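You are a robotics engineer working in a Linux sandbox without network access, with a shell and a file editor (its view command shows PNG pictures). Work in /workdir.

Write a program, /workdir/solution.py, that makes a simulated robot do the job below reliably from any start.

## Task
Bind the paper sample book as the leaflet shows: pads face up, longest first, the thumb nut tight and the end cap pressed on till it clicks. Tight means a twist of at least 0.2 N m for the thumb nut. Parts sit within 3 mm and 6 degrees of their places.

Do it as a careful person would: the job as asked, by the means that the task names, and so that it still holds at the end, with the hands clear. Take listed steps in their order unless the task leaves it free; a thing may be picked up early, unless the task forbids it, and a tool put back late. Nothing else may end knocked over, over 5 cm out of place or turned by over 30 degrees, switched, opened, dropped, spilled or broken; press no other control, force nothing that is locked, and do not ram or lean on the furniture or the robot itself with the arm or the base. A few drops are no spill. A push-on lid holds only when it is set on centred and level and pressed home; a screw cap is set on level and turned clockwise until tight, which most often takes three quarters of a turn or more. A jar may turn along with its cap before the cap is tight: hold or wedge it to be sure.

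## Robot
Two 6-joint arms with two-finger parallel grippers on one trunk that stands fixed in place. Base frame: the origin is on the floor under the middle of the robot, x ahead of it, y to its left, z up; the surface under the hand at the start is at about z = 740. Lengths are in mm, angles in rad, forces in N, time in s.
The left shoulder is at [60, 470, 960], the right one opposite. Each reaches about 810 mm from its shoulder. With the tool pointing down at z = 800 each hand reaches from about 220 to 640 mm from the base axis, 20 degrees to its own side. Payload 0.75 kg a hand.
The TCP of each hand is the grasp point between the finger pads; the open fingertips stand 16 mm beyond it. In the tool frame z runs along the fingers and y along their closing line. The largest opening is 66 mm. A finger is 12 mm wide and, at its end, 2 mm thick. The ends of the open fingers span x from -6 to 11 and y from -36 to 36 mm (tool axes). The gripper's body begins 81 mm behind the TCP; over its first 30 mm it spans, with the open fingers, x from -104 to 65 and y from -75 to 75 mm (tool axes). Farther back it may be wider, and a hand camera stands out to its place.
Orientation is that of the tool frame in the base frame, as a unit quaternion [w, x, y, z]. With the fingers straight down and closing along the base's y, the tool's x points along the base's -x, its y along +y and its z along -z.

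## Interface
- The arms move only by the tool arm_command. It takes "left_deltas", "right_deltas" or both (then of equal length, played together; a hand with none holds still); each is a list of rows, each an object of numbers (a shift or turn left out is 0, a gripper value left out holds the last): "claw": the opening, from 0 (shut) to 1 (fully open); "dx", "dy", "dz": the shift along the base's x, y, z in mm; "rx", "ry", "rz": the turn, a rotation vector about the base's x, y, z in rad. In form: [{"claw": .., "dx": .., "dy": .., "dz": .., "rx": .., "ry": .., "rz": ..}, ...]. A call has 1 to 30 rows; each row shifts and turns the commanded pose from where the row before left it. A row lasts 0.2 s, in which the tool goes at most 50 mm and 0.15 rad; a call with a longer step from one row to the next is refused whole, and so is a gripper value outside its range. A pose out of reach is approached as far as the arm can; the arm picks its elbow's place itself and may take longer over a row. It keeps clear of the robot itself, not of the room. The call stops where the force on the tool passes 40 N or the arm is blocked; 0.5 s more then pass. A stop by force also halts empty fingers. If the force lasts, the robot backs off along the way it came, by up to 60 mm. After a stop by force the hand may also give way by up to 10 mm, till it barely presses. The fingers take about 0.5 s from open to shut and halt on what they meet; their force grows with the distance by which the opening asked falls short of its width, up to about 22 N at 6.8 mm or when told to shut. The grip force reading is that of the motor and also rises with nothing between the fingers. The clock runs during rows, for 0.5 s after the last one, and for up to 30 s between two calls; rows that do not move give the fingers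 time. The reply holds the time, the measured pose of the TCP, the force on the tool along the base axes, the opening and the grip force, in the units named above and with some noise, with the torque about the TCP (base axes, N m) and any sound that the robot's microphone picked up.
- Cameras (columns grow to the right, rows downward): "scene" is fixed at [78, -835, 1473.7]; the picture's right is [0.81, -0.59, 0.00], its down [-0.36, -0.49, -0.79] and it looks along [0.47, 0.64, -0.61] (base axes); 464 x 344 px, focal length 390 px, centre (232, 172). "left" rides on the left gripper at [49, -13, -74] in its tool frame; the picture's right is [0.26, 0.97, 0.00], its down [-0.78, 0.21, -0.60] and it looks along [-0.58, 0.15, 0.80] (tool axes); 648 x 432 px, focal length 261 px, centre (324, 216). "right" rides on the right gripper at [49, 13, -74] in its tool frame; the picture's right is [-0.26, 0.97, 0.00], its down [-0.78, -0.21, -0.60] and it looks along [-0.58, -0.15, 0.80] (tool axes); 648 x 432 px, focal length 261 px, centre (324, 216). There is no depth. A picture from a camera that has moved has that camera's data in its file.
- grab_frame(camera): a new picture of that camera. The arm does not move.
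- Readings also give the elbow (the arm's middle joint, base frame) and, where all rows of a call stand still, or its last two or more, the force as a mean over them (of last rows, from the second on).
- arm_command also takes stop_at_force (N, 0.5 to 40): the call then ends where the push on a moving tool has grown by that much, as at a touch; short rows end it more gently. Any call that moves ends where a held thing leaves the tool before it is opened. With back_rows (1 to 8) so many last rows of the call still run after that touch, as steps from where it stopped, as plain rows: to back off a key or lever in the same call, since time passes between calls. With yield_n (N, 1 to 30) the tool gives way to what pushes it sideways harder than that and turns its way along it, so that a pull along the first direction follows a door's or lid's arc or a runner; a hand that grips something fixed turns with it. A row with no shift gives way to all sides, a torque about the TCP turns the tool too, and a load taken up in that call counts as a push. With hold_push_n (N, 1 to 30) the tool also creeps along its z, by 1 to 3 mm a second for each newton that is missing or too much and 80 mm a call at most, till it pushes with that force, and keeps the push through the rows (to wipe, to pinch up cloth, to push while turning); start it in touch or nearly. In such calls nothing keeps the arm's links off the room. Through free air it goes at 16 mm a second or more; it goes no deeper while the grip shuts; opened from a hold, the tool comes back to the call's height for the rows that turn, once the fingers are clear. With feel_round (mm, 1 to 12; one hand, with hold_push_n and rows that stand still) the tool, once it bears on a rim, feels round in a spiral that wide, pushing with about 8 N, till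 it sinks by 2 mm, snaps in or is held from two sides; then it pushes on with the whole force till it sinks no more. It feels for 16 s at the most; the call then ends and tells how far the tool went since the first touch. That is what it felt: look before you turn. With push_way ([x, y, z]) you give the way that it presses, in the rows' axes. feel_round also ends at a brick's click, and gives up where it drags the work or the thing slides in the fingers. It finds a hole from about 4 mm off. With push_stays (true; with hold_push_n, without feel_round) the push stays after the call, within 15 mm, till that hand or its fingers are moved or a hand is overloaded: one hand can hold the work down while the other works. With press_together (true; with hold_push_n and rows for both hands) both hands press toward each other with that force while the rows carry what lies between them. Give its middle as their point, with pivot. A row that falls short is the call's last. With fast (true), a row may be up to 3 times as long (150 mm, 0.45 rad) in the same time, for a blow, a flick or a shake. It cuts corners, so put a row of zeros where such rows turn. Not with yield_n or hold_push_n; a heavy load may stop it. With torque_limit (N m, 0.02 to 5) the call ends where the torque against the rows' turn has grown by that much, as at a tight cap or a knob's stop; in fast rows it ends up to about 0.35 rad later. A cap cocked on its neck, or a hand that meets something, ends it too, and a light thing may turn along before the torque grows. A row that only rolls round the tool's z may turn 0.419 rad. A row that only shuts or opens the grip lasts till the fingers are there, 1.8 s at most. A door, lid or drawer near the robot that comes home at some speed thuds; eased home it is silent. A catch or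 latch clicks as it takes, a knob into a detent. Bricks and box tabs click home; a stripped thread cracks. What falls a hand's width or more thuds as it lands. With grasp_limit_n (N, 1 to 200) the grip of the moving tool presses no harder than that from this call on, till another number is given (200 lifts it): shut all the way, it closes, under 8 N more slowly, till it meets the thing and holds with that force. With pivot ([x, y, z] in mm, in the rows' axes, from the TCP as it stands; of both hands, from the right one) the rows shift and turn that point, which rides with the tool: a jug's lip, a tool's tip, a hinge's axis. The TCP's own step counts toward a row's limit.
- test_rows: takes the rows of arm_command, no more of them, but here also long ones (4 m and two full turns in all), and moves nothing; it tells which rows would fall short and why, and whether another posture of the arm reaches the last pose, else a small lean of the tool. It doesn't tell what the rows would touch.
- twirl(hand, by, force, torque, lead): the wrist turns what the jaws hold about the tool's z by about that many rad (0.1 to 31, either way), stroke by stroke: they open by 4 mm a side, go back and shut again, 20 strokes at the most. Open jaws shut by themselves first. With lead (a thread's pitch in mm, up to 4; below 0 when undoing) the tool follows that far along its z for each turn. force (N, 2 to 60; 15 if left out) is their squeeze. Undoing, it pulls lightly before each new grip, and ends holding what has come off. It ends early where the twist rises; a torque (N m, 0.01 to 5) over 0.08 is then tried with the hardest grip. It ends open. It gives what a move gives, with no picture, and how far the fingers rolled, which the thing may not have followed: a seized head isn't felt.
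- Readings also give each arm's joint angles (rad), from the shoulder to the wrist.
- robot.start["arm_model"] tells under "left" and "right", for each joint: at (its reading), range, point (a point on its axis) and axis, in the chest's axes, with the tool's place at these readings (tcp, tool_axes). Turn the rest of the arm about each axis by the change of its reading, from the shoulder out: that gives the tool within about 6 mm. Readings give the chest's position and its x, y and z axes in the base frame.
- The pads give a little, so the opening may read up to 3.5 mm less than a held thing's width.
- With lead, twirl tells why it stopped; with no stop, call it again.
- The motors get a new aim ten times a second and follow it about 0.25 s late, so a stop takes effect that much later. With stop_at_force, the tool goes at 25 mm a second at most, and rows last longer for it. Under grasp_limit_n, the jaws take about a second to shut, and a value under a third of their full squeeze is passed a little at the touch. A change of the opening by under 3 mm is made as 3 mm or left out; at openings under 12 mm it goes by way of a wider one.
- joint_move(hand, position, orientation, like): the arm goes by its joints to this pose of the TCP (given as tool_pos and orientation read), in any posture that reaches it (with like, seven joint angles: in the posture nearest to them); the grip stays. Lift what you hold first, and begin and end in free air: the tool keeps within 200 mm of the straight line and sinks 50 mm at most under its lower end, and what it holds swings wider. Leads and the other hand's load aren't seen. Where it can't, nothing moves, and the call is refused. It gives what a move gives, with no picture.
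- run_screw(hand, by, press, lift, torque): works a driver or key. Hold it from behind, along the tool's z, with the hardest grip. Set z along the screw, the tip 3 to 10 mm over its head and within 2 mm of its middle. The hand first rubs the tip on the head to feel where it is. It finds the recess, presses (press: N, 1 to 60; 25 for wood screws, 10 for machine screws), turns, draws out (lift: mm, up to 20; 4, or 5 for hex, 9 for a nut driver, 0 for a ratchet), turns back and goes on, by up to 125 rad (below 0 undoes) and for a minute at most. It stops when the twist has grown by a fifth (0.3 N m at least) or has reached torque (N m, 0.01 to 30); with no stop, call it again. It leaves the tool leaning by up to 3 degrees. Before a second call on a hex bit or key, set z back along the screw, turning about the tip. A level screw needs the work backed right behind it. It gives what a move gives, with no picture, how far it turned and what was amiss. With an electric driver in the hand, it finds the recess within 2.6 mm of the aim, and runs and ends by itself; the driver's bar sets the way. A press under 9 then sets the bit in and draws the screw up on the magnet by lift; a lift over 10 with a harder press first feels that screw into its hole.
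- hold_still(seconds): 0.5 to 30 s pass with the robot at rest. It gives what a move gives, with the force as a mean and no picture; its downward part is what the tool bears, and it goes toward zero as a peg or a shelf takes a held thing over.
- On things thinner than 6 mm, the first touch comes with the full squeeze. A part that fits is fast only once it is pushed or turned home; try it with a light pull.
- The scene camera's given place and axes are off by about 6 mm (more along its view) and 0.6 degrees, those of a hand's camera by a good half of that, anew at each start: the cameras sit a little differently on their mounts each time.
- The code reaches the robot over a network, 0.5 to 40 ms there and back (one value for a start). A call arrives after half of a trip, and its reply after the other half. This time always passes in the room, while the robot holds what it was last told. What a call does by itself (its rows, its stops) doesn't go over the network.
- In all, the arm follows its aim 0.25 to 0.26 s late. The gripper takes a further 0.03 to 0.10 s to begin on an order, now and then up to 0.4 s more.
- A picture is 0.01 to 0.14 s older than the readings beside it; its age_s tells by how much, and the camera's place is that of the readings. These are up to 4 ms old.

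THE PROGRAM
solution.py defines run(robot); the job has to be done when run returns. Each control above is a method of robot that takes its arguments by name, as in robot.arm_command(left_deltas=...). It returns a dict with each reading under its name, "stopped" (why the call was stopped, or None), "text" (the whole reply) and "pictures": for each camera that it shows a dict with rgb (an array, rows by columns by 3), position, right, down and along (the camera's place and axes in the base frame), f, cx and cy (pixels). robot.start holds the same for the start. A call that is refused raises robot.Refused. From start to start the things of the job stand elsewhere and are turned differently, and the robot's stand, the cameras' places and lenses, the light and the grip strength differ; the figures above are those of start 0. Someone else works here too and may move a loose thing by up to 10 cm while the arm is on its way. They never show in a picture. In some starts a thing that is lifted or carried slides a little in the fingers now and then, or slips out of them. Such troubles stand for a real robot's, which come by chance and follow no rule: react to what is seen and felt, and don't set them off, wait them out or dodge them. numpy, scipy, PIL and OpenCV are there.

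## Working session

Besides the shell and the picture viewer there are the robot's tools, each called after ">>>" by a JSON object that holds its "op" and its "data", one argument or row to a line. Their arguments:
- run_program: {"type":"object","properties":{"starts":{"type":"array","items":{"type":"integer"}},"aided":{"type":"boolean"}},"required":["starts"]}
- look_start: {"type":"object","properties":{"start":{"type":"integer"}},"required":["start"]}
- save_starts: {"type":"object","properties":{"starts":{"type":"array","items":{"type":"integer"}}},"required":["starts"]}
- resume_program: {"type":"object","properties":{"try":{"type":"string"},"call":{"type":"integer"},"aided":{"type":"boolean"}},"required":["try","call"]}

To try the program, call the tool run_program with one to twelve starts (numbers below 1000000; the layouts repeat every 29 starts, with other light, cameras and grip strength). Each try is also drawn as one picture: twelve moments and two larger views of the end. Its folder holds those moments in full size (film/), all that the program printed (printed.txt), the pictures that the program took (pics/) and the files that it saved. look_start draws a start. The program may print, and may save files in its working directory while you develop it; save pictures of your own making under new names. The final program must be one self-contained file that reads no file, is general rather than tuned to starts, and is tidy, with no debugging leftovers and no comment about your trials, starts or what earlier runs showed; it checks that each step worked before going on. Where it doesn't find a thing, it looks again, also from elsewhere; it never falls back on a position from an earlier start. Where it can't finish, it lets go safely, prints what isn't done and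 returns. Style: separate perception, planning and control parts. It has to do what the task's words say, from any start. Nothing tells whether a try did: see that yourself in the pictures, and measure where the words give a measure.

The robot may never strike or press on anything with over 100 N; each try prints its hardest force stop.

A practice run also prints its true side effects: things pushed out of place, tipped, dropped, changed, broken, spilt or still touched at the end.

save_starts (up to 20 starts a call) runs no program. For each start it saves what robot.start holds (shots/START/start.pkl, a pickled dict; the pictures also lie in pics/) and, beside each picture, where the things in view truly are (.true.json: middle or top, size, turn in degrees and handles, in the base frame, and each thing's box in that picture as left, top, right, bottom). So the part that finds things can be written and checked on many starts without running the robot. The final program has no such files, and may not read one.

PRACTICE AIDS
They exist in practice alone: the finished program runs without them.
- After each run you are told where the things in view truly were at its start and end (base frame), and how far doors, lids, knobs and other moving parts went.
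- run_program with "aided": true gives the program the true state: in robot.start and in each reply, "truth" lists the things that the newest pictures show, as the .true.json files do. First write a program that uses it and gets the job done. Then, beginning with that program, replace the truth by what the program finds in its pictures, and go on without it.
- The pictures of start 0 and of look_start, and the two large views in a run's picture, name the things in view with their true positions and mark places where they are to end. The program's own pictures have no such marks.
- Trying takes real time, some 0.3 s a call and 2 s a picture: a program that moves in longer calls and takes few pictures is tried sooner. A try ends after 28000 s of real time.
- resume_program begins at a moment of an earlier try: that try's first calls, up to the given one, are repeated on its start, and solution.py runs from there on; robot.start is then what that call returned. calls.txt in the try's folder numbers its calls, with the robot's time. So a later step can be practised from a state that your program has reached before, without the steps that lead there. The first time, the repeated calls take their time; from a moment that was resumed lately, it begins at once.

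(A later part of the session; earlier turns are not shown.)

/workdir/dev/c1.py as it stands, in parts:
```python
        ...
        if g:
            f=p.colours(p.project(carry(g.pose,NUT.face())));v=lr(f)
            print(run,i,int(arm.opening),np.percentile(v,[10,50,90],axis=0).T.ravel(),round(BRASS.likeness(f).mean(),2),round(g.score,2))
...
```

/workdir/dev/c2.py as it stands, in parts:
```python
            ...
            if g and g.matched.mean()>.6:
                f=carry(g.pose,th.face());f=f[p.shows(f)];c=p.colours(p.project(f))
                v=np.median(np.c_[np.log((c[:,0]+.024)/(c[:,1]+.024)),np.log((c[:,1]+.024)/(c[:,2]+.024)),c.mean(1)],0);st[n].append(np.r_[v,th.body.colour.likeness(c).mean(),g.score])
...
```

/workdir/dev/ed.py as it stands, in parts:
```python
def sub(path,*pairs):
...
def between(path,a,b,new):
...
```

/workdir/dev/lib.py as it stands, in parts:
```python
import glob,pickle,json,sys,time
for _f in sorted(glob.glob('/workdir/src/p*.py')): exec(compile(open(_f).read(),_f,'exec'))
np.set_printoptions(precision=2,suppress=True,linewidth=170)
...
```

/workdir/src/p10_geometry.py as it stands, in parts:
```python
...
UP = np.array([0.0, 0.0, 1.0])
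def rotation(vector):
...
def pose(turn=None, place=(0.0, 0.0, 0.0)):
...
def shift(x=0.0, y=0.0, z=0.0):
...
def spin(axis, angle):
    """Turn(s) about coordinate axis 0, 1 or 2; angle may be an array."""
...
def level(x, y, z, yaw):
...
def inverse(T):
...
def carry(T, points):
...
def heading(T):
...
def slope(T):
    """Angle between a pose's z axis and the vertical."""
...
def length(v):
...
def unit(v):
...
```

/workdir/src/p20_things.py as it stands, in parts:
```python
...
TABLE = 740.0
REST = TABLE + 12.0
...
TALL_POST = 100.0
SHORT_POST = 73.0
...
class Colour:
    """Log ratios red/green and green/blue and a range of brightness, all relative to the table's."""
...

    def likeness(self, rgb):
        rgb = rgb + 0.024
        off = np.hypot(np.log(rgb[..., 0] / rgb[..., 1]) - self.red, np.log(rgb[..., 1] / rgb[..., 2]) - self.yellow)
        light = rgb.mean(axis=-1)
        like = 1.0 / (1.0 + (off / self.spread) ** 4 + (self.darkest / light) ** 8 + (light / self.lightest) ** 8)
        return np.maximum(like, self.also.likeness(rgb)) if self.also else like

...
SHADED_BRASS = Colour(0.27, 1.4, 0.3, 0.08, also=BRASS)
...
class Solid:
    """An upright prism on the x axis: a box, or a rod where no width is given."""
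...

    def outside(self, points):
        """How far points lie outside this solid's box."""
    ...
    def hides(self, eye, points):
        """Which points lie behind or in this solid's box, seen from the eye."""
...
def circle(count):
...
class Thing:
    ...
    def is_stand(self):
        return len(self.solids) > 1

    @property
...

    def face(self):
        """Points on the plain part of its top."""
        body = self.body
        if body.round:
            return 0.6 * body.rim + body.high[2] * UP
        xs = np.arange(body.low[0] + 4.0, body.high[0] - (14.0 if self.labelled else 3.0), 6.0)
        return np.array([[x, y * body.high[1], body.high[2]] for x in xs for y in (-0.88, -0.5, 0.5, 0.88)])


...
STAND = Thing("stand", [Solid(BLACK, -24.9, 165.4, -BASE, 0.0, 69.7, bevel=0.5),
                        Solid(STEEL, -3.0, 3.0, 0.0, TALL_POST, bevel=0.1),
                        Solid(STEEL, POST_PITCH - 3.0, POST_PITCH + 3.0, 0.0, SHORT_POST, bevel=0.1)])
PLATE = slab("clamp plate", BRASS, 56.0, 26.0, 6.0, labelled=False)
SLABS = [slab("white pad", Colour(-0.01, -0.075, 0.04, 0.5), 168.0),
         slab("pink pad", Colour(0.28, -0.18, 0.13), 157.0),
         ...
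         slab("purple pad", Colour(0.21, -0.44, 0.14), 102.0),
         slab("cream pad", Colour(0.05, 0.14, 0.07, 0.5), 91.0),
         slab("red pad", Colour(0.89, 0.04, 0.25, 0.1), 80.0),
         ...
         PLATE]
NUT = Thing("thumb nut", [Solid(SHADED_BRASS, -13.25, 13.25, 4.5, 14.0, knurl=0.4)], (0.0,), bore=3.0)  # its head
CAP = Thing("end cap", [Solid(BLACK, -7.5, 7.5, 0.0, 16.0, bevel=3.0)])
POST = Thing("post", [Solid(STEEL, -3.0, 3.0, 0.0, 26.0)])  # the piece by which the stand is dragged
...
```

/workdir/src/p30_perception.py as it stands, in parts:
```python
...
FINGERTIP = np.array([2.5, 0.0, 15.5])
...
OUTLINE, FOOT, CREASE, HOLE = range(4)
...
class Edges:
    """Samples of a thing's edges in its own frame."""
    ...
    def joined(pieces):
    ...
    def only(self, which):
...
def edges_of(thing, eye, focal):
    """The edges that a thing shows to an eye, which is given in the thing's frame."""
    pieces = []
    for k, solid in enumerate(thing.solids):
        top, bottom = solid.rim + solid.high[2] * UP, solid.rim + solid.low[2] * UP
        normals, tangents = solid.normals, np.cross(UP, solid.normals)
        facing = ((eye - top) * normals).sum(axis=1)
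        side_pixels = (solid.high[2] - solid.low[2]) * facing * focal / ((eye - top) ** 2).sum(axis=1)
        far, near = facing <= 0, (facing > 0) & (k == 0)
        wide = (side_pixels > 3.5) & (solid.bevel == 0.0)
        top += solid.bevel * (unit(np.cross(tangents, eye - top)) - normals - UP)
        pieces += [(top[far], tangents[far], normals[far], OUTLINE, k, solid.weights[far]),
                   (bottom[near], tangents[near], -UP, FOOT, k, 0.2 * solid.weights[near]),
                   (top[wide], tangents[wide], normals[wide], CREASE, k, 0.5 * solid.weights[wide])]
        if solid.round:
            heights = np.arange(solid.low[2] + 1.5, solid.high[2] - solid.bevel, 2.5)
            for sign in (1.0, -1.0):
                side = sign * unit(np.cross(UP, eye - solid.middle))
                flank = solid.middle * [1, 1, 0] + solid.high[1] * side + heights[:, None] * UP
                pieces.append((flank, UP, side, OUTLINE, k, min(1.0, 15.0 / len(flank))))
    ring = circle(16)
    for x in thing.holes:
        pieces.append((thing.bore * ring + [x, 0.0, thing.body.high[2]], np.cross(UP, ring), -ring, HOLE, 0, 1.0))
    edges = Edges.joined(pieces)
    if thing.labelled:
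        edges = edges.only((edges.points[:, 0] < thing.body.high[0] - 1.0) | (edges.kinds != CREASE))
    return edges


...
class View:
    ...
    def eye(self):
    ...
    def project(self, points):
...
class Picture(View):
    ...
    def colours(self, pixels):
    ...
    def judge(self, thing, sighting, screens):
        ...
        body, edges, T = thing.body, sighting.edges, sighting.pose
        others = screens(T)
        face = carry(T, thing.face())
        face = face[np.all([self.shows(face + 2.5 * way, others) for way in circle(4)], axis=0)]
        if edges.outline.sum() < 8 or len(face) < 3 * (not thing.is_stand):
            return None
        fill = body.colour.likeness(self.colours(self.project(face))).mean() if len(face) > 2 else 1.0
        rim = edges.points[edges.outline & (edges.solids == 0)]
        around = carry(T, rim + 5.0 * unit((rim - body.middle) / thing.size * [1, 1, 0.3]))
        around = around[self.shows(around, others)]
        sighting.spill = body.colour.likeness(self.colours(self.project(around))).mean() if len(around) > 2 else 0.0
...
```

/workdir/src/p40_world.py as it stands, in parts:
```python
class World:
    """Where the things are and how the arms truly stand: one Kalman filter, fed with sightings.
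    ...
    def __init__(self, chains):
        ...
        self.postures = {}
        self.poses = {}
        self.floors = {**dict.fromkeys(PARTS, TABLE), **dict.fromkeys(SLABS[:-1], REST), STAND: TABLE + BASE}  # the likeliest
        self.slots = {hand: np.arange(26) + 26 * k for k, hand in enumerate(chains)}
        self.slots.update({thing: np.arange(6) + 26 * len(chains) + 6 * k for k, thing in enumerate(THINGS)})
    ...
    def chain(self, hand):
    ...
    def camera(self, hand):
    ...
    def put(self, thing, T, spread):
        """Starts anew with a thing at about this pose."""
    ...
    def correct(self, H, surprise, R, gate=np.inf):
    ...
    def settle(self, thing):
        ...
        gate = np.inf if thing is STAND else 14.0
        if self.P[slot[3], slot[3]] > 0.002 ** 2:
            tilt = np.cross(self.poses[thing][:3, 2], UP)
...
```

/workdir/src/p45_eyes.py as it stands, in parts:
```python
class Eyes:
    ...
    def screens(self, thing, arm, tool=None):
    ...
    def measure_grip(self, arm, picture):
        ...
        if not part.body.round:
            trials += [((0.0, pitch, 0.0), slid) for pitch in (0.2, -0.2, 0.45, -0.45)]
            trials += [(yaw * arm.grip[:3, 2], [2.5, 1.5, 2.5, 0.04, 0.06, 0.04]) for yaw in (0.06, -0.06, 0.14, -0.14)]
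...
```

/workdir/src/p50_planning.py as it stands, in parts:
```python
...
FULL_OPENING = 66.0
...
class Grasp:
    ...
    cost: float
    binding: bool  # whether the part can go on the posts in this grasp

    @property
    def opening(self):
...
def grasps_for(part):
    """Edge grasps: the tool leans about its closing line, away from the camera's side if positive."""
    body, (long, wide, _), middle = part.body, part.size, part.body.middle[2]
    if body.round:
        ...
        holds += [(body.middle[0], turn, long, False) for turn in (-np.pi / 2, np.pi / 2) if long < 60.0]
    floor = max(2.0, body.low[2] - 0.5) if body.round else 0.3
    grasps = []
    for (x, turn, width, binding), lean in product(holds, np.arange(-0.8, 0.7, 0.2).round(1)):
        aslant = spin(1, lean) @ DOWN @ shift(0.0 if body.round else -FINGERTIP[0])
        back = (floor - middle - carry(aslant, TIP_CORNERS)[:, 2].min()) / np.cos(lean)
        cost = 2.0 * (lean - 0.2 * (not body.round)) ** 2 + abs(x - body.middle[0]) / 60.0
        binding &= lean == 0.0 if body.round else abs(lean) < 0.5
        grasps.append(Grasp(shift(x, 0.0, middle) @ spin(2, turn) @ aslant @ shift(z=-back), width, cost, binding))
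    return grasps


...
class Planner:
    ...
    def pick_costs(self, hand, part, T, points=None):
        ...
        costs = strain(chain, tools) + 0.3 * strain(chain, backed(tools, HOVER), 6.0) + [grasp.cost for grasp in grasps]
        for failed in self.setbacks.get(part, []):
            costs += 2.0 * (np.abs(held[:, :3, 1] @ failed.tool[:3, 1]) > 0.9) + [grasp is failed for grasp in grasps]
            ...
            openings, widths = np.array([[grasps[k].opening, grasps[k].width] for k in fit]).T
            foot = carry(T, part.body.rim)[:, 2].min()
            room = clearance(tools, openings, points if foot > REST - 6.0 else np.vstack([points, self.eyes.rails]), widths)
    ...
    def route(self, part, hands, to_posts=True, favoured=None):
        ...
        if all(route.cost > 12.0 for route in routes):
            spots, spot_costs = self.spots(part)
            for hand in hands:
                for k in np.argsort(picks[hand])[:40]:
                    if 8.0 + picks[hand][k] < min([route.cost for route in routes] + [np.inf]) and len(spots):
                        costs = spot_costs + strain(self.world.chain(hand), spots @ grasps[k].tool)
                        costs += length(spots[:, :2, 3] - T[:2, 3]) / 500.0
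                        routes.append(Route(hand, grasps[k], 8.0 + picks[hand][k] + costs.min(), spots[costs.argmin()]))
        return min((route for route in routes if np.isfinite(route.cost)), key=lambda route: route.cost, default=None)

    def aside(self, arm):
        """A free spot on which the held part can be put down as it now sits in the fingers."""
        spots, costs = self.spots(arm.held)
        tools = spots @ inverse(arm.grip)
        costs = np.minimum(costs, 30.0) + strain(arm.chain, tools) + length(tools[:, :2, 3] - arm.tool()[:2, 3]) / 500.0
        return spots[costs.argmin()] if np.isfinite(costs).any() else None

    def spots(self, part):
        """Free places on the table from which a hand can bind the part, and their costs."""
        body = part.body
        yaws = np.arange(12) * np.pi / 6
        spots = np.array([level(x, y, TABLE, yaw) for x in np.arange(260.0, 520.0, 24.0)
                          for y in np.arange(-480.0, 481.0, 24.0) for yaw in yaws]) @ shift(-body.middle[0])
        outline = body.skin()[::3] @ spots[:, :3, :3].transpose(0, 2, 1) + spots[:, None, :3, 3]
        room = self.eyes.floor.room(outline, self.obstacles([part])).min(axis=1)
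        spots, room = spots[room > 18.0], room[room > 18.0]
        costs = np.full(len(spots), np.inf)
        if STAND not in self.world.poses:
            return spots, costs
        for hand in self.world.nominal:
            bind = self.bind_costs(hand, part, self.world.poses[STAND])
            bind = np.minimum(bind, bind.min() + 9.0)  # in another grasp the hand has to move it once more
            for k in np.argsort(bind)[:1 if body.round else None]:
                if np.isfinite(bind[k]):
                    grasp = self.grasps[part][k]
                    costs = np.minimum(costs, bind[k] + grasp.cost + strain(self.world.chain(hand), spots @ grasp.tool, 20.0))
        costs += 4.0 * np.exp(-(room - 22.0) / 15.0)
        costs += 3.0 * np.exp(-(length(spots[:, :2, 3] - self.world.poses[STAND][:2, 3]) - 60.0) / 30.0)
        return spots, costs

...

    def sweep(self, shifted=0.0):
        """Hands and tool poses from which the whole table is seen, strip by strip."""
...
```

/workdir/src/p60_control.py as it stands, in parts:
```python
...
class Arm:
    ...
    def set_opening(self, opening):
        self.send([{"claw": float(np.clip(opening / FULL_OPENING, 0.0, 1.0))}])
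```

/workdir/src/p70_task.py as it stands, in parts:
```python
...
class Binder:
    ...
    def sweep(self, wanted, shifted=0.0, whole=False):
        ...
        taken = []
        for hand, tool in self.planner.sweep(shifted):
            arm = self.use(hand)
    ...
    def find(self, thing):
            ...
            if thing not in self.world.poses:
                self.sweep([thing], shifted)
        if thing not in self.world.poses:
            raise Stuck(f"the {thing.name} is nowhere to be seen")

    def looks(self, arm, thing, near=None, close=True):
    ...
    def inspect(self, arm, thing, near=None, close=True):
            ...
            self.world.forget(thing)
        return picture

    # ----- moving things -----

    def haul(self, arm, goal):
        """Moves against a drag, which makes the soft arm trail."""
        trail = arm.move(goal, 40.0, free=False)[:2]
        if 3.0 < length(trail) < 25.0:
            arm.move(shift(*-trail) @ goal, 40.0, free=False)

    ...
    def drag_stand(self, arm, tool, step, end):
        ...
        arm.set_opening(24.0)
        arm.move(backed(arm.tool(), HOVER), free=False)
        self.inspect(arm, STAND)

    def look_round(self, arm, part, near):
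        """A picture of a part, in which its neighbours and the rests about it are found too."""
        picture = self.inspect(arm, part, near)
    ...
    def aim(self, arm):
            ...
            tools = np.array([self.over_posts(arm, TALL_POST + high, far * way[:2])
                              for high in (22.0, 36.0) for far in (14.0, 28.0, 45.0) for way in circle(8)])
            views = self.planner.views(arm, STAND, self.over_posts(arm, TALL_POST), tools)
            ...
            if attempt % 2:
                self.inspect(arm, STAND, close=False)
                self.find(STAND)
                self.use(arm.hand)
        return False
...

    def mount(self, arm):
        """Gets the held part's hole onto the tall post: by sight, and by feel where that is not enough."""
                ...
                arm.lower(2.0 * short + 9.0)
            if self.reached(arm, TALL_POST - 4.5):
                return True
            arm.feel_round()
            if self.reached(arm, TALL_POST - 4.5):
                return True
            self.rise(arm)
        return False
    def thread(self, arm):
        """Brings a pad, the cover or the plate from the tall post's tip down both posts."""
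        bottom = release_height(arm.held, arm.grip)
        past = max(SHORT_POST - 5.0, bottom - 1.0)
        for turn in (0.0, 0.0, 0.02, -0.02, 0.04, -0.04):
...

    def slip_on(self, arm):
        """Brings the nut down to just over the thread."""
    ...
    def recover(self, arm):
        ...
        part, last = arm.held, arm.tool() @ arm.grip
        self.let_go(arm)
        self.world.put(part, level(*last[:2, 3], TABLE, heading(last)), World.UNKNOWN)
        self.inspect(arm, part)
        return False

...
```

View /workdir/v/m.png

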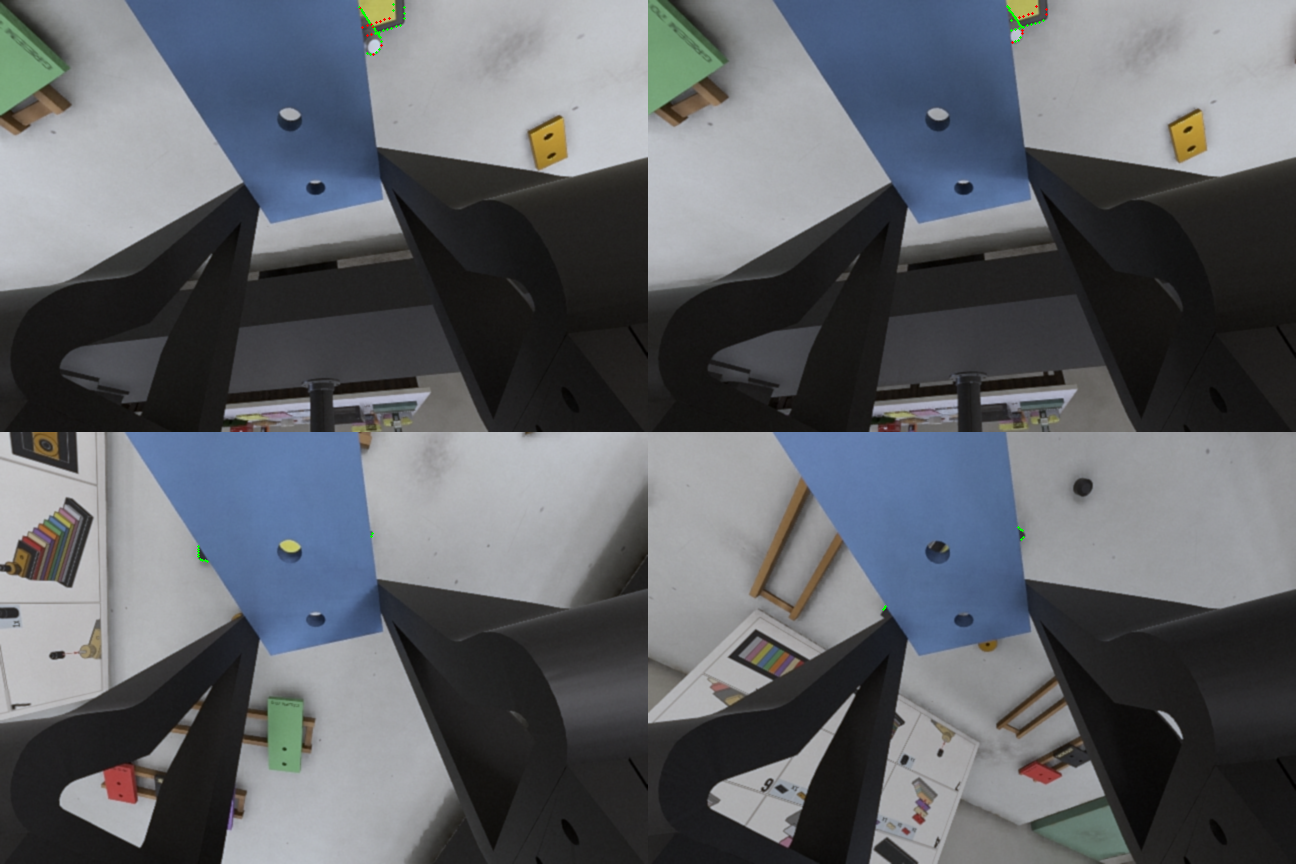

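```bash
cd /workdir/dev; python3 - <<'E'
from ed import *
# ---- things
sub('src/p20_things.py',
'''    def likeness(self, rgb):
        rgb = rgb + 0.024
        off = np.hypot(np.log(rgb[..., 0] / rgb[..., 1]) - self.red, np.log(rgb[..., 1] / rgb[..., 2]) - self.yellow)
        light = rgb.mean(axis=-1)
        like = 1.0 / (1.0 + (off / self.spread) ** 4 + (self.darkest / light) ** 8 + (light / self.lightest) ** 8)
''','''    def likeness(self, rgb, least_spread=0.0):
        lifted = rgb + 0.024
        ratios = np.log(lifted[..., :2] / lifted[..., 1:])
        off, light = length(ratios - np.float32([self.red, self.yellow])) / max(self.spread, least_spread), lifted.mean(axis=-1)
        like = 1.0 / (1.0 + off ** 4 + (self.darkest / light) ** 8 + (light / self.lightest) ** 8)
''',
'''    def outside(self, points):''','''    def hull(self):
        return np.vstack([self.rim + z * UP for z in (self.low[2], self.high[2])])

    def outside(self, points):''',
'''        return len(self.solids) > 1
''','''        return self.name == STAND.name
''',
'''    def face(self):
        """Points on the plain part of its top."""
        body = self.body
        if body.round:
            return 0.6 * body.rim + body.high[2] * UP
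        xs = np.arange(body.low[0] + 4.0, body.high[0] - (14.0 if self.labelled else 3.0), 6.0)
        return np.array([[x, y * body.high[1], body.high[2]] for x in xs for y in (-0.88, -0.5, 0.5, 0.88)])
''','''    def hull(self):
        return np.vstack([solid.hull() for solid in self.solids])

    def face(self, eye):
        """Points on the plain part of the face that it shows to an eye."""
        body = self.body
        z = np.clip(eye[2], body.low[2] + 1.0, body.high[2] - 1.0)
        if body.round:
            return 0.6 * body.rim + z * UP
        xs = np.arange(body.low[0] + 4.0, body.high[0] - (14.0 if self.labelled else 3.0), 6.0)
        return np.array([[x, y * body.high[1], z] for x in xs for y in (-0.85, -0.5, 0.5, 0.85)])

    def stances(self):
        """Turns about its middle into the ways in which it may lie after a fall, the right way first."""
        if self.body.round:
            turns = [np.eye(4), spin(0, np.pi)] + list(spin(2, np.arange(8) * np.pi / 4) @ spin(1, np.pi / 2))
        else:
            tilts = [np.eye(4)] + [spin(axis, angle) for axis in (0, 1) for angle in (0.35, -0.35, 0.8, -0.8)]
            turns = [tilt @ spin(0, over) for tilt in tilts for over in (0.0, np.pi)[:1 + self.labelled]]
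        turns = [shift(*self.body.middle) @ turn @ shift(*-self.body.middle) for turn in turns]
        return [shift(z=-carry(turn, self.hull())[:, 2].min()) @ turn for turn in turns]
''',
'Colour(-0.01, -0.075, 0.04, 0.5)','Colour(-0.018, -0.064, 0.037, 0.5)',
'Colour(0.05, 0.14, 0.07, 0.5)','Colour(0.05, 0.155, 0.07, 0.5)',
'''NUT = Thing("thumb nut", [Solid(SHADED_BRASS, -13.25, 13.25, 4.5, 14.0, knurl=0.4)], (0.0,), bore=3.0)  # its head
''','''NUT = Thing("thumb nut", [Solid(SHADED_BRASS, -13.25, 13.25, 4.5, 14.0, knurl=0.4),
                          Solid(SHADED_BRASS, -7.25, 7.25, 0.0, 4.5)], (0.0,), bore=3.0)
''')
# ---- perception
between('src/p30_perception.py','''    pieces = []
    for k, solid in enumerate(thing.solids):''','''        if solid.round:
            heights''','''    pieces = []
    for k, solid in enumerate(thing.solids):
        normals, tangents = solid.normals, np.cross(UP, solid.normals)
        beside = solid.low[2] < eye[2] < solid.high[2]
        for z, way in ((solid.high[2], UP), (solid.low[2], -UP)):
            if k > 0 and (solid.middle - thing.body.middle) @ way < 0.0:
                continue  # this end is joined to the body
            rim = solid.rim + z * UP
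            facing = ((eye - rim) * normals).sum(axis=1)
            side_pixels = (solid.high[2] - solid.low[2]) * facing * focal / ((eye - rim) ** 2).sum(axis=1)
            far, near, wide = facing <= 0, facing > 0, (side_pixels > 3.5) & (solid.bevel == 0.0)
            shown = (eye[2] - z) * way[2] > 0.0
            if way[2] > 0.0:
                rim += solid.bevel * ((1.0 if shown else -1.0) * unit(np.cross(tangents, eye - rim)) - normals - UP)
            if shown:
                pieces += [(rim[far], tangents[far], normals[far], OUTLINE, k, solid.weights[far]),
                           (rim[wide], tangents[wide], normals[wide], CREASE, k, 0.5 * solid.weights[wide])]
            else:
                kind, trust = (OUTLINE, 1.0) if beside else (FOOT, 0.2)
                pieces.append((rim[near], tangents[near], way, kind, k, trust * solid.weights[near]))
''')
sub('src/p30_perception.py',
'''    for x in thing.holes:
        pieces.append((thing.bore * ring + [x, 0.0, thing.body.high[2]], np.cross(UP, ring), -ring, HOLE, 0, 1.0))
    edges = Edges.joined(pieces)
    if thing.labelled:
        edges = edges.only((edges.points[:, 0] < thing.body.high[0] - 1.0) | (edges.kinds != CREASE))
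    return edges
''','''    pieces += [(thing.bore * ring + mouth, np.cross(UP, ring), -ring, HOLE, 0, 1.0) for mouth in thing.mouths(eye)]
    edges = Edges.joined(pieces)
    lettering = thing.labelled & (edges.points[:, 0] > thing.body.high[0] - 1.0) & (edges.kinds == CREASE)
    return edges.only(~lettering & ((edges.solids == 0) | ~thing.body.hides(eye, edges.points)))
''',
'''        others = screens(T)
        face = carry(T, thing.face())
''','''        others, eye = screens(T), carry(inverse(T), self.eye)
        face = carry(T, thing.face(eye))
''',
'''self.colours(self.project(face))).mean() if len(face) > 2 else 1.0
        rim = edges.points[edges.outline & (edges.solids == 0)]
        around = carry(T, rim + 5.0 * unit((rim - body.middle) / thing.size * [1, 1, 0.3]))
''','''self.colours(self.project(face)), 0.055).mean() if len(face) > 2 else 1.0
        rim = edges.only(edges.outline & (edges.solids == 0))
        around = carry(T, rim.points) + 5.0 * self.normals(rim, T)[1] @ self.camera[:3, :2].T
''',
'''        for x in thing.holes:
            spots = carry(T, np.vstack([1.5 * circle(4), 7.0 * circle(8)]) + [x, 0.0, body.high[2]])
''','''        for mouth in thing.mouths(eye):
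            spots = carry(T, np.vstack([1.5 * circle(4), 6.0 * circle(8)]) + mouth)
''')
sub('src/p20_things.py',
'''    def stances(self):''','''    def mouths(self, eye):
        """The middles of the holes that an eye looks into."""
        steep = unit(eye - self.body.middle)[2]
        return [np.array([x, 0.0, self.body.high[2] * (steep > 0.0)]) for x in self.holes if abs(steep) > 0.3]

    def stances(self):''')
E
sed -i 's/th.face()/th.face(UP*100)/' t3.py c2.py g1.py; sed -i 's/NUT.face()/NUT.face(UP*100)/' h5.py c1.py; python3 t3.py | tail -30; python3 h5.py
```

```text
miss 11 left end cap 501
miss 12 left white pad 456
miss 12 right clamp plate 690
miss 13 right cream pad 555
miss 14 left white pad 437
miss 17 left thumb nut 384
miss 17 right yellow pad 494
miss 18 right thumb nut 351
miss 21 right green pad 606
miss 21 right clamp plate 637
miss 22 right clamp plate 648
miss 24 right thumb nut 534
miss 25 left white pad 367
miss 27 left white pad 500
miss 28 left white pad 480
stand Counter({'T': 14}) [0.95 0.99 0.73 0.79]
white pad Counter({'T': 25, 'm': 7}) [0.74 0.95 0.97 1.  ]
pink pad Counter({'T': 27, 'm': 1}) [0.63 0.9  0.68 1.  ]
yellow pad Counter({'T': 27, 'm': 2}) [0.93 0.96 1.   1.  ]
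blue pad Counter({'T': 27, 'm': 2}) [0.68 0.84 0.73 1.  ]
green pad Counter({'T': 41, 'm': 1}) [0.85 0.96 1.   1.  ]
orange pad Counter({'T': 28}) [0.85 0.95 0.91 1.  ]
purple pad Counter({'T': 8}) [0.84 0.94 0.86 1.  ]
cream pad Counter({'T': 12, 'm': 1}) [0.94 1.   1.   1.  ]
red pad Counter({'T': 14}) [0.8  0.9  0.68 1.  ]
cover board Counter({'T': 11}) [0.97 1.   0.5  0.63]
clamp plate Counter({'T': 11, 'm': 5}) [0.74 0.82 0.9  1.  ]
thumb nut Counter({'T': 26, 'm': 4}) [0.93 1.   1.   1.  ]
end cap Counter({'T': 28, 'm': 1}) [1.   1.   0.94 0.97]
2.0240193399889717
025_start0 719 [1.   0.93 0.93 0.01 1.  ]
[0.45 0.34 0.07] 0.4816638
025_start0 738 [1.   0.84 0.84 0.09 1.  ]
[0.53 0.4  0.1 ] 0.7828459
025_start0 745 [0.59 1.   1.   0.12 0.48]
[0.35 0.26 0.04] 0.28246206
025_start0 748 [0.59 1.   1.   0.13 0.69]
[0.4  0.3  0.06] 0.4294834
025_start6 795 [0.56 1.   1.   0.16 0.46]
[0.38 0.28 0.05] 0.3608827
025_start6 799 [0.56 1.   1.   0.31 1.  ]
[0.38 0.28 0.05] 0.38561752
```

```bash
cd /workdir/dev; sed -i "s#glob.glob('/workdir/src/p\*.py')#glob.glob(__import__('os').environ.get('SRC','/workdir/src')+'/p*.py')#" lib.py; sed 's/th.face(UP\*100)/th.face()/' t3.py > t3o.py; SRC=/workdir/old/src_026 python3 t3o.py | tail -15;  python3 t3.py | grep -E 'FALSE|extra'
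```

```text
stand Counter({'T': 14}) [0.95 0.99 0.73 0.79]
white pad Counter({'T': 25, 'm': 7}) [0.73 0.97 1.   1.  ]
pink pad Counter({'T': 27, 'm': 1}) [0.63 0.9  0.74 1.  ]
yellow pad Counter({'T': 27, 'm': 2}) [0.93 0.96 1.   1.  ]
blue pad Counter({'T': 27, 'm': 2}) [0.68 0.84 0.79 1.  ]
green pad Counter({'T': 41, 'm': 1}) [0.85 0.96 1.   1.  ]
orange pad Counter({'T': 28}) [0.85 0.95 0.94 1.  ]
purple pad Counter({'T': 8}) [0.84 0.94 0.91 1.  ]
cream pad Counter({'T': 12, 'm': 1}) [0.96 1.   1.   1.  ]
red pad Counter({'T': 14}) [0.79 0.89 0.72 1.  ]
cover board Counter({'T': 11}) [0.97 1.   0.52 0.64]
clamp plate Counter({'T': 11, 'm': 5}) [0.7  0.76 0.96 1.  ]
thumb nut Counter({'T': 26, 'm': 4}) [0.74 0.98 1.   1.  ]
end cap Counter({'T': 28, 'm': 1}) [1.   1.   0.94 0.97]
1.5137434581230427
```

```bash
cd /workdir/dev; python3 - <<'E'
from ed import *
sub('src/p20_things.py',
'''        lifted = rgb + 0.024
        ratios = np.log(lifted[..., :2] / lifted[..., 1:])
        off, light = length(ratios - np.float32([self.red, self.yellow])) / max(self.spread, least_spread), lifted.mean(axis=-1)
        like = 1.0 / (1.0 + off ** 4 + (self.darkest / light) ** 8 + (light / self.lightest) ** 8)
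''','''        red, green, blue = np.moveaxis(rgb + 0.024, -1, 0)
        off = np.hypot(np.log(red / green) - self.red, np.log(green / blue) - self.yellow) / max(self.spread, least_spread)
        light = (red + green + blue) / 3
        like = 1.0 / (1.0 + off ** 4 + (self.darkest / light) ** 8 + (light / self.lightest) ** 8)
''')
sub('src/p50_planning.py',
'''    binding: bool  # whether the part can go on the posts in this grasp
''','''    binding: bool  # whether the part can go on the posts in this grasp
    up: np.ndarray  # the part's direction that has to point up
''',
'''    floor = max(2.0, body.low[2] - 0.5) if body.round else 0.3
    grasps = []
    for (x, turn, width, binding), lean in product(holds, np.arange(-0.8, 0.7, 0.2).round(1)):
        aslant = spin(1, lean) @ DOWN @ shift(0.0 if body.round else -FINGERTIP[0])
        back = (floor - middle - carry(aslant, TIP_CORNERS)[:, 2].min()) / np.cos(lean)
        cost = 2.0 * (lean - 0.2 * (not body.round)) ** 2 + abs(x - body.middle[0]) / 60.0
        binding &= lean == 0.0 if body.round else abs(lean) < 0.5
        grasps.append(Grasp(shift(x, 0.0, middle) @ spin(2, turn) @ aslant @ shift(z=-back), width, cost, binding))
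    return grasps
''','''    quarters = range(4) if body.round else (0, 2) if part.labelled else (0,)  # by which the part may have tumbled
    grasps = []
    for (x, turn, width, binding), quarter, lean in product(holds, quarters, np.arange(-0.8, 0.7, 0.2).round(1)):
        if quarter:
            depth, cost, binding = min(4.0, thick / 2 - 0.3), 2.0 * (0.8 - abs(lean)), False
        else:
            depth = middle - (max(2.0, body.low[2] - 0.5) if body.round else 0.3)
            cost = 2.0 * (lean - 0.2 * (not body.round)) ** 2 + abs(x - body.middle[0]) / 60.0
            binding &= lean == 0.0 if body.round else abs(lean) < 0.5
        stance = shift(x, 0.0, middle) @ spin(2, turn) @ spin(1, quarter * np.pi / 2)
        aslant = spin(1, lean) @ DOWN @ shift(0.0 if body.round else -FINGERTIP[0])
        back = (-depth - carry(aslant, TIP_CORNERS)[:, 2].min()) / np.cos(lean)
        grasps.append(Grasp(stance @ aslant @ shift(z=-back), width, cost, binding, stance[:3, 2]))
    return grasps
''',
'body, (long, wide, _), middle','body, (long, wide, thick), middle',
'''        for failed in self.setbacks.get(part, []):''','''        upward = np.array([grasp.up for grasp in grasps]) @ T[2, :3]
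        costs[upward < upward.max() - 0.02] = np.inf
        for failed in self.setbacks.get(part, []):''',
'foot = carry(T, part.body.rim)[:, 2].min()','foot = carry(T, part.hull())[:, 2].min()',
'''                        costs = spot_costs + strain(self.world.chain(hand), spots @ grasps[k].tool)
                        costs += length(spots[:, :2, 3] - T[:2, 3]) / 500.0
                        routes.append(Route(hand, grasps[k], 8.0 + picks[hand][k] + costs.min(), spots[costs.argmin()]))
''','''                        cost, spot = self.landing(hand, part, inverse(grasps[k].tool), spots, spot_costs)
                        routes.append(Route(hand, grasps[k], 8.0 + picks[hand][k] + cost, spot))
''',
'''            spots, spot_costs = self.spots(part)
''','''            spots, spot_costs = self.spots(part, T)
''')
between('src/p50_planning.py','''    def aside(self, arm):''','''        body = part.body
        yaws''','''    def aside(self, arm):
        """Where to let go of the held part, as it now sits in the fingers; None if there is no room."""
        spots, costs = self.spots(arm.held, arm.tool())
        return self.landing(arm.hand, arm.held, arm.grip, spots, np.minimum(costs, 30.0))[1]

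    def landing(self, hand, part, grip, spots, spot_costs):
        """The cost and the pose in which a hand best lets a part go on one of the spots.

        Where the hand cannot set it level, it stands tipped about the closing line and falls the rest.
        """
        hull, points, held = part.hull(), self.obstacles([part]), inverse(grip)
        steps = 9 if part.body.round else 6
        for tip in sorted(0.2 * np.arange(-steps, steps + 1), key=abs):
            turn = pose(rotation(tip * grip[1, :3]))
            foot = hull[carry(turn, hull)[:, 2].argmin()]
            tipped = shift(*foot[:2]) @ turn @ shift(*-foot)
            tool = shift(z=TABLE) @ tipped @ held
            lift = max(0.0, TABLE - carry(tool, TIP_CORNERS)[:, 2].min(), 8.0 - clearance(tool, FULL_OPENING, [])[0])
            if lift < 5.0:
                poses = spots @ shift(z=lift) @ tipped
                costs = spot_costs + strain(self.world.chain(hand), poses @ held) + 4.0 * abs(tip) + lift / 3.0
                for k in np.argsort(costs)[:10]:
                    if np.isfinite(costs[k]) and clearance(poses[k] @ held, FULL_OPENING, points)[0] > 4.0:
                        return costs[k], poses[k]
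        return np.inf, None

    def spots(self, part, near):
        """Free places on the table from which a hand can bind the part, and their costs."""
''')
sub('src/p50_planning.py',
'''        costs += 4.0 * np.exp(-(room - 22.0) / 15.0)
''','''        costs += 4.0 * np.exp(-(room - 22.0) / 15.0) + length(spots[:, :2, 3] - near[:2, 3]) / 500.0
''')
between('src/p50_planning.py','''    def sweep(self, shifted=0.0):''',None,'''    def sweep(self, shifted=0.0, busy=()):
        """Hands and tool poses from which the whole table is seen, strip by strip; busy hands are the last choice."""
        rows = (300.0, 400.0, 500.0, 600.0, 700.0)
        for usual, y, xs in (("left", 230.0, rows), ("right", -110.0, rows[::-1]), ("right", -460.0, rows)):
            for x in xs:
                target = np.array([x + shifted, y + shifted, TABLE])
                tools = np.array([sight(target, shifted / 150.0, lean, 410.0, 0.2) for lean in np.arange(0.2, -0.7, -0.1)])
                for hand in sorted(self.world.nominal, key=lambda hand: (hand in busy, hand != usual)):
                    costs = strain(self.world.chain(hand), tools) + 0.15 * np.arange(len(tools))
                    if np.isfinite(costs.min()):
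                        yield hand, tools[costs.argmin()]
                        break
''')
# ---- control
sub('src/p60_control.py',
'''        self.send([{"claw": float(np.clip(opening / FULL_OPENING, 0.0, 1.0))}])
''','''        for _ in range(2):  # fingertips that rub on something may halt the call, which then eases the arm
            if self.send([{"claw": float(np.clip(opening / FULL_OPENING, 0.0, 1.0))}]):
                break
''')
# ---- world
sub('src/p40_world.py',
'''        self.poses = {}
''','''        self.poses = {}
        self.fallen = set()  # parts that may lie any way up
''')
between('src/p40_world.py','''        if self.P[slot[3], slot[3]] > 0.002 ** 2:''',None,'''        axis = self.poses[thing][:3, 2]
        rest = unit(axis * [1, 1, 0]) if thing.body.round and abs(axis[2]) < 0.7 else np.sign(axis[2]) * UP
        if self.P[slot[3], slot[3]] > 0.002 ** 2:
            if not self.correct(rows[slot[3:5]], np.cross(axis, rest)[:2], np.eye(2) * 0.001 ** 2, gate):
                return
        floor, unsure = self.floors[thing], thing is PLATE or thing in self.fallen
        for z, doubt in ((floor, 2.5 if unsure else np.inf), (TABLE + REST - floor, 1.0)):
            if 0.2 ** 2 < self.P[slot[2], slot[2]] < doubt ** 2:
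                foot = carry(self.poses[thing], thing.hull())[:, 2].min() if rest[2] < 1.0 else self.poses[thing][2, 3]
                self.correct(rows[slot[2:3]], np.array([z - foot]), np.eye(1) * 0.15 ** 2, gate)
''')
# ---- task
sub('src/p70_task.py',
'''        for hand, tool in self.planner.sweep(shifted):''','''        for hand, tool in self.planner.sweep(shifted, [arm.hand for arm in self.arms.values() if arm.held]):''',
'''                self.sweep([thing], shifted)
''','''                self.sweep([thing], shifted)
            if thing not in self.world.poses and thing is not STAND:
                self.world.fallen.add(thing)
''',
'''        return picture

    # ----- moving things -----''','''        return picture

    def seek(self, arm, part, last):
        """Looks for a part that has fallen from a pose."""
        self.world.fallen.add(part)
        self.world.put(part, level(*last[:2, 3], TABLE, heading(last)), World.UNKNOWN)
        self.inspect(arm, part, close=False)

    # ----- moving things -----''',
'''        arm.move(backed(arm.tool(), HOVER), free=False)

    def set_aside''','''        arm.move(backed(arm.tool(), HOVER), free=False)
        if slope(spot) > 0.1 or part in self.world.fallen:
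            self.seek(arm, part, spot)

    def set_aside''',
'''        self.let_go(arm)
        self.world.put(part, level(*last[:2, 3], TABLE, heading(last)), World.UNKNOWN)
        self.inspect(arm, part)
''','''        self.let_go(arm)
        self.seek(arm, part, last)
''',
'for far in (14.0, 28.0, 45.0) for way','for far in (14.0, 28.0, 45.0, 70.0) for way',
'''                self.inspect(arm, STAND, close=False)
                self.find(STAND)
''','''                helper = next(hand for hand in self.arms if hand != arm.hand)
                self.inspect(self.use(helper), STAND, close=False)
                self.find(STAND)
''',
'''            if self.reached(arm, TALL_POST - 4.5):
                return True
            arm.feel_round()
            if self.reached(arm, TALL_POST - 4.5):
                return True
''','''            if self.mounted(arm):
                return True
            arm.feel_round()
            if self.mounted(arm):
                return True
''',
'''    def mount(self, arm):''','''    def mounted(self, arm):
        """Whether the held part looks to be on the tall post and, but for the cap, slides on down it."""
        if not self.reached(arm, TALL_POST - 4.5):
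            return False
        if arm.held is CAP or self.on_post(arm, TALL_POST - 10.0):
            return True
        return arm.move(self.over_posts(arm, TALL_POST - 14.0), 40.0, free=False)[2] < 7.5

    def mount(self, arm):''')
between('src/p70_task.py','''        bottom = release_height(arm.held, arm.grip)
        past''','''    def slip_on''','''        past, aside = SHORT_POST - 4.5, np.zeros(2)
        for turn in (0.0, 0.0, 0.02, -0.02, 0.04, -0.04):
            if self.on_post(arm, past, 1):
                break
            arm.move(self.over_posts(arm, SHORT_POST + 4.0, aside, turn), 50.0, free=False)
            arm.move(self.over_posts(arm, SHORT_POST - 7.0, aside, turn), 20.0, free=False)
            if self.reached(arm, past, 1):
                break
            if not self.on_post(arm):
                return False
            aside = -0.6 * self.offset(arm)[:2, 3]
        else:
            return False
        arm.move(self.over_posts(arm, release_height(arm.held, arm.grip)), 50.0, free=False)
        return True

''')
sub('src/p45_eyes.py','for pitch in (0.2, -0.2, 0.45, -0.45)]','for pitch in (0.2, -0.2, 0.45, -0.45, 0.75, -0.75, 1.1, -1.1)]')
E
cat r5.py; time python3 r5.py | tail -32 | cut -c1-220
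```

```text
from lib import *
import truths
def fake(s):
    st=start(s);W=World({h:Chain(st['arm_model'][h],st['chest position']) for h in('left','right')});W.poses=truth_at(s)
    class E:
        bound={};floor=Floor();rails=np.zeros((0,3))
        def places(s): return list(W.poses.items())
    e=E();e.floor.bare[:]=1;e.floor.bare[e.floor.cells[...,0]<195]=0
    for r in truths.truth(s)[1]:
        T=level(*r['centre'],np.radians(r['yaw']));c=carry(inverse(T),e.floor.cells.reshape(-1,3)).reshape(e.floor.cells.shape)
        e.floor.bare[(np.abs(c[...,0])<r['size'][0]/2)&(np.abs(c[...,1])<r['size'][1]/2)]=0
    return W,Planner(W,e)
def att(W,P,p,out,waiting=()):
    r=P.route(p,list(W.nominal),not waiting)
    if r is None:
        t=time.time();u=P.pull(p,waiting)
        if u is None: out.append(p.name[:3]+':NOPULL');return True
        if u.blocker: out.append(f'[{p.name[:3]}<');att(W,P,u.blocker,out,(*waiting,p));out.append(']');return False
        out.append(f"{p.name[:3]}:PULL{length(u.step):.0f}(l{np.pi-slope(u.tool):.1f} sp{W.chain(u.hand).solve(u.tool)[1]:.0f} {time.time()-t:.0f}s)");W.poses[p]=shift(*u.step)@W.poses[p];return False
    out.append(p.name[:3]+f":{r.hand[0]}{'s' if r.spot is not None else ''}{r.cost:.0f}")
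    if r.spot is not None: W.poses[p]=r.spot;return False
    return True
if __name__=='__main__':
  for s in map(int,sys.argv[1:]) if sys.argv[1:] else range(29):
    W,P=fake(s);out=[]
    if not any(P.can_bind(h,W.poses[STAND]) for h in W.nominal):
        d=P.drag();out.append('drag '+(f'{d[0]} {d[2][:2].round()}' if d else 'NONE'))
        if d: W.poses[STAND]=d[-1]
    for p in PARTS:
        if p not in W.poses: continue
        for k in range(8):
            if att(W,P,p,out): break
        del W.poses[p]
    print(s,' '.join(o for o in out if len(o)>6 or ':' not in o),flush=True)
0 whi:ls11 [pin< ora:rs11 ] pin:PULL64(l0.5 sp62 0s) blu:ls11 gre:ls10 pur:ls11 [red< cov:PULL64(l0.5 sp80 0s) ] [red< cov:ls11 ] red:PULL136(l0.7 sp30 0s) red:ls13 thu:rs9
1 whi:ls12 pin:PULL16(l0.4 sp77 0s) blu:ls16 pur:ls10 red:ls10 cov:ls10 thu:ls11 end:rs11
2 whi:ls12 [pin< ora:rs10 ] [pin< thu:rs10 ] pin:PULL72(l0.5 sp65 0s) blu:PULL88(l0.6 sp54 0s) blu:ls12 gre:ls11 pur:ls11 red:ls11 cov:ls11 cla:rs10 end:rs10
3 drag left [-145.  -84.] whi:ls13 pin:rs12 yel:rs11 blu:ls12 gre:ls12 pur:ls12 red:ls12 cov:ls12 end:ls11
4 whi:rs12 pin:PULL24(l0.4 sp70 0s) blu:rs11 gre:ls10 pur:ls10 red:ls10 cov:ls10 thu:rs10
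5 whi:ls13 pin:rs12 blu:PULL96(l0.7 sp40 0s) blu:ls13 gre:ls11 pur:ls11 red:PULL16(l0.5 sp70 0s) red:ls14 cov:ls11 cla:rs13 thu:ls10 end:rs12
6 drag left [-40.  40.] pin:PULL16(l0.4 sp63 0s) pin:rs14 yel:rs11 blu:PULL88(l0.6 sp45 0s) ora:rs11 cre:rs11 red:PULL16(l0.4 sp85 0s) cla:rs11 thu:rs10
7 drag right [-28. -28.] whi:ls11 blu:ls13 gre:ls10 pur:ls10 red:ls10 cov:ls10 thu:rs10
8 whi:ls13 [pin< ora:rs10 ] pin:PULL56(l0.5 sp76 0s) blu:PULL96(l0.8 sp39 0s) blu:ls12 gre:ls11 pur:ls10 red:ls12 cov:ls10 thu:rs10 end:rs9
9 drag left [-42. -24.] whi:ls14 blu:PULL88(l0.7 sp50 0s) blu:ls13 gre:ls12 pur:ls12 red:ls12 cov:ls11 cla:rs14 thu:rs12 end:ls12
10 blu:rs13 [red< cov:ls12 ] red:PULL112(l0.7 sp45 0s) thu:rs10
11 drag left [-48. -28.] pin:rs12 blu:PULL64(l0.5 sp57 0s) blu:ls12 red:ls11 thu:rs11 end:rs13
12 whi:rs14 blu:ls14 gre:rs11 pur:ls13 red:ls13 cov:ls13 cla:rs12 thu:rs11
13 whi:ls12 blu:ls13 gre:ls11 pur:ls12 [red< cov:ls14 ] red:PULL128(l0.7 sp39 0s) red:ls12 thu:rs11
14 whi:ls12 [pin< ora:rs11 ] pin:PULL64(l0.5 sp58 0s) blu:ls14 gre:ls11 pur:ls11 [red< cov:ls11 ] red:PULL88(l0.6 sp50 0s) red:ls12 thu:rs10
15 whi:ls12 blu:rs14 gre:ls11 pur:ls11 [red< cov:ls11 ] red:PULL104(l0.6 sp63 0s) red:ls14 thu:rs10
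16 blu:PULL88(l0.6 sp46 0s) pur:ls11 red:PULL8(l0.5 sp54 0s) red:ls14 cov:ls11 thu:ls9
17 whi:ls12 [pin< ora:rs11 ] pin:PULL56(l0.4 sp66 0s) blu:ls15 gre:ls11 pur:ls11 red:ls11 cov:ls11 thu:rs9
18 drag left [-28.  48.] [pin< ora:rs12 ] pin:PULL72(l0.5 sp52 0s) pin:rs13 yel:rs12 blu:PULL80(l0.6 sp59 0s) cre:rs11 cla:rs11 end:rs11
19 blu:PULL88(l0.6 sp46 0s) [red< cov:ls10 ] red:PULL96(l0.5 sp53 0s) thu:ls10
20 whi:ls12 pin:rs12 blu:ls13 gre:ls11 pur:ls11 red:ls12 cov:ls11 thu:rs11
21 drag right [-68.  68.] pin:rs11 yel:rs11 blu:PULL88(l0.6 sp51 0s) ora:rs11 cre:rs11 cla:rs12 thu:rs12 end:rs10
22 whi:rs12 blu:rs13 pur:ls11 red:ls11 cov:ls10 thu:rs10
23 whi:ls12 pin:rs13 blu:PULL96(l0.7 sp46 0s) blu:ls11 gre:ls10 pur:ls10 [red< cov:ls10 ] red:PULL80(l0.6 sp63 0s) red:ls12 thu:rs10
24 drag right [-83. -48.] whi:ls12 pin:rs12 yel:rs10 blu:PULL80(l0.6 sp46 0s) blu:ls12 gre:ls11 pur:ls11 red:ls11 cov:ls11 thu:rs11
25 whi:rs12 blu:rs13 pur:ls11 red:ls12 cov:ls11 thu:rs10
26 drag right [-32.  55.] [pin< ora:rs11 ] pin:PULL56(l0.4 sp66 0s) [red< cov:ls10 ] red:PULL56(l0.5 sp62 0s) thu:rs10 end:rs10
27 whi:ls12 blu:ls14 gre:ls11 pur:ls11 red:ls12 cov:ls11
28 whi:ls12 pin:rs14 blu:rs14 gre:ls10 pur:ls10 red:ls10 cov:ls10 thu:rs14
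real	3m43.294s
user	3m41.101s
sys	0m1.178s
```

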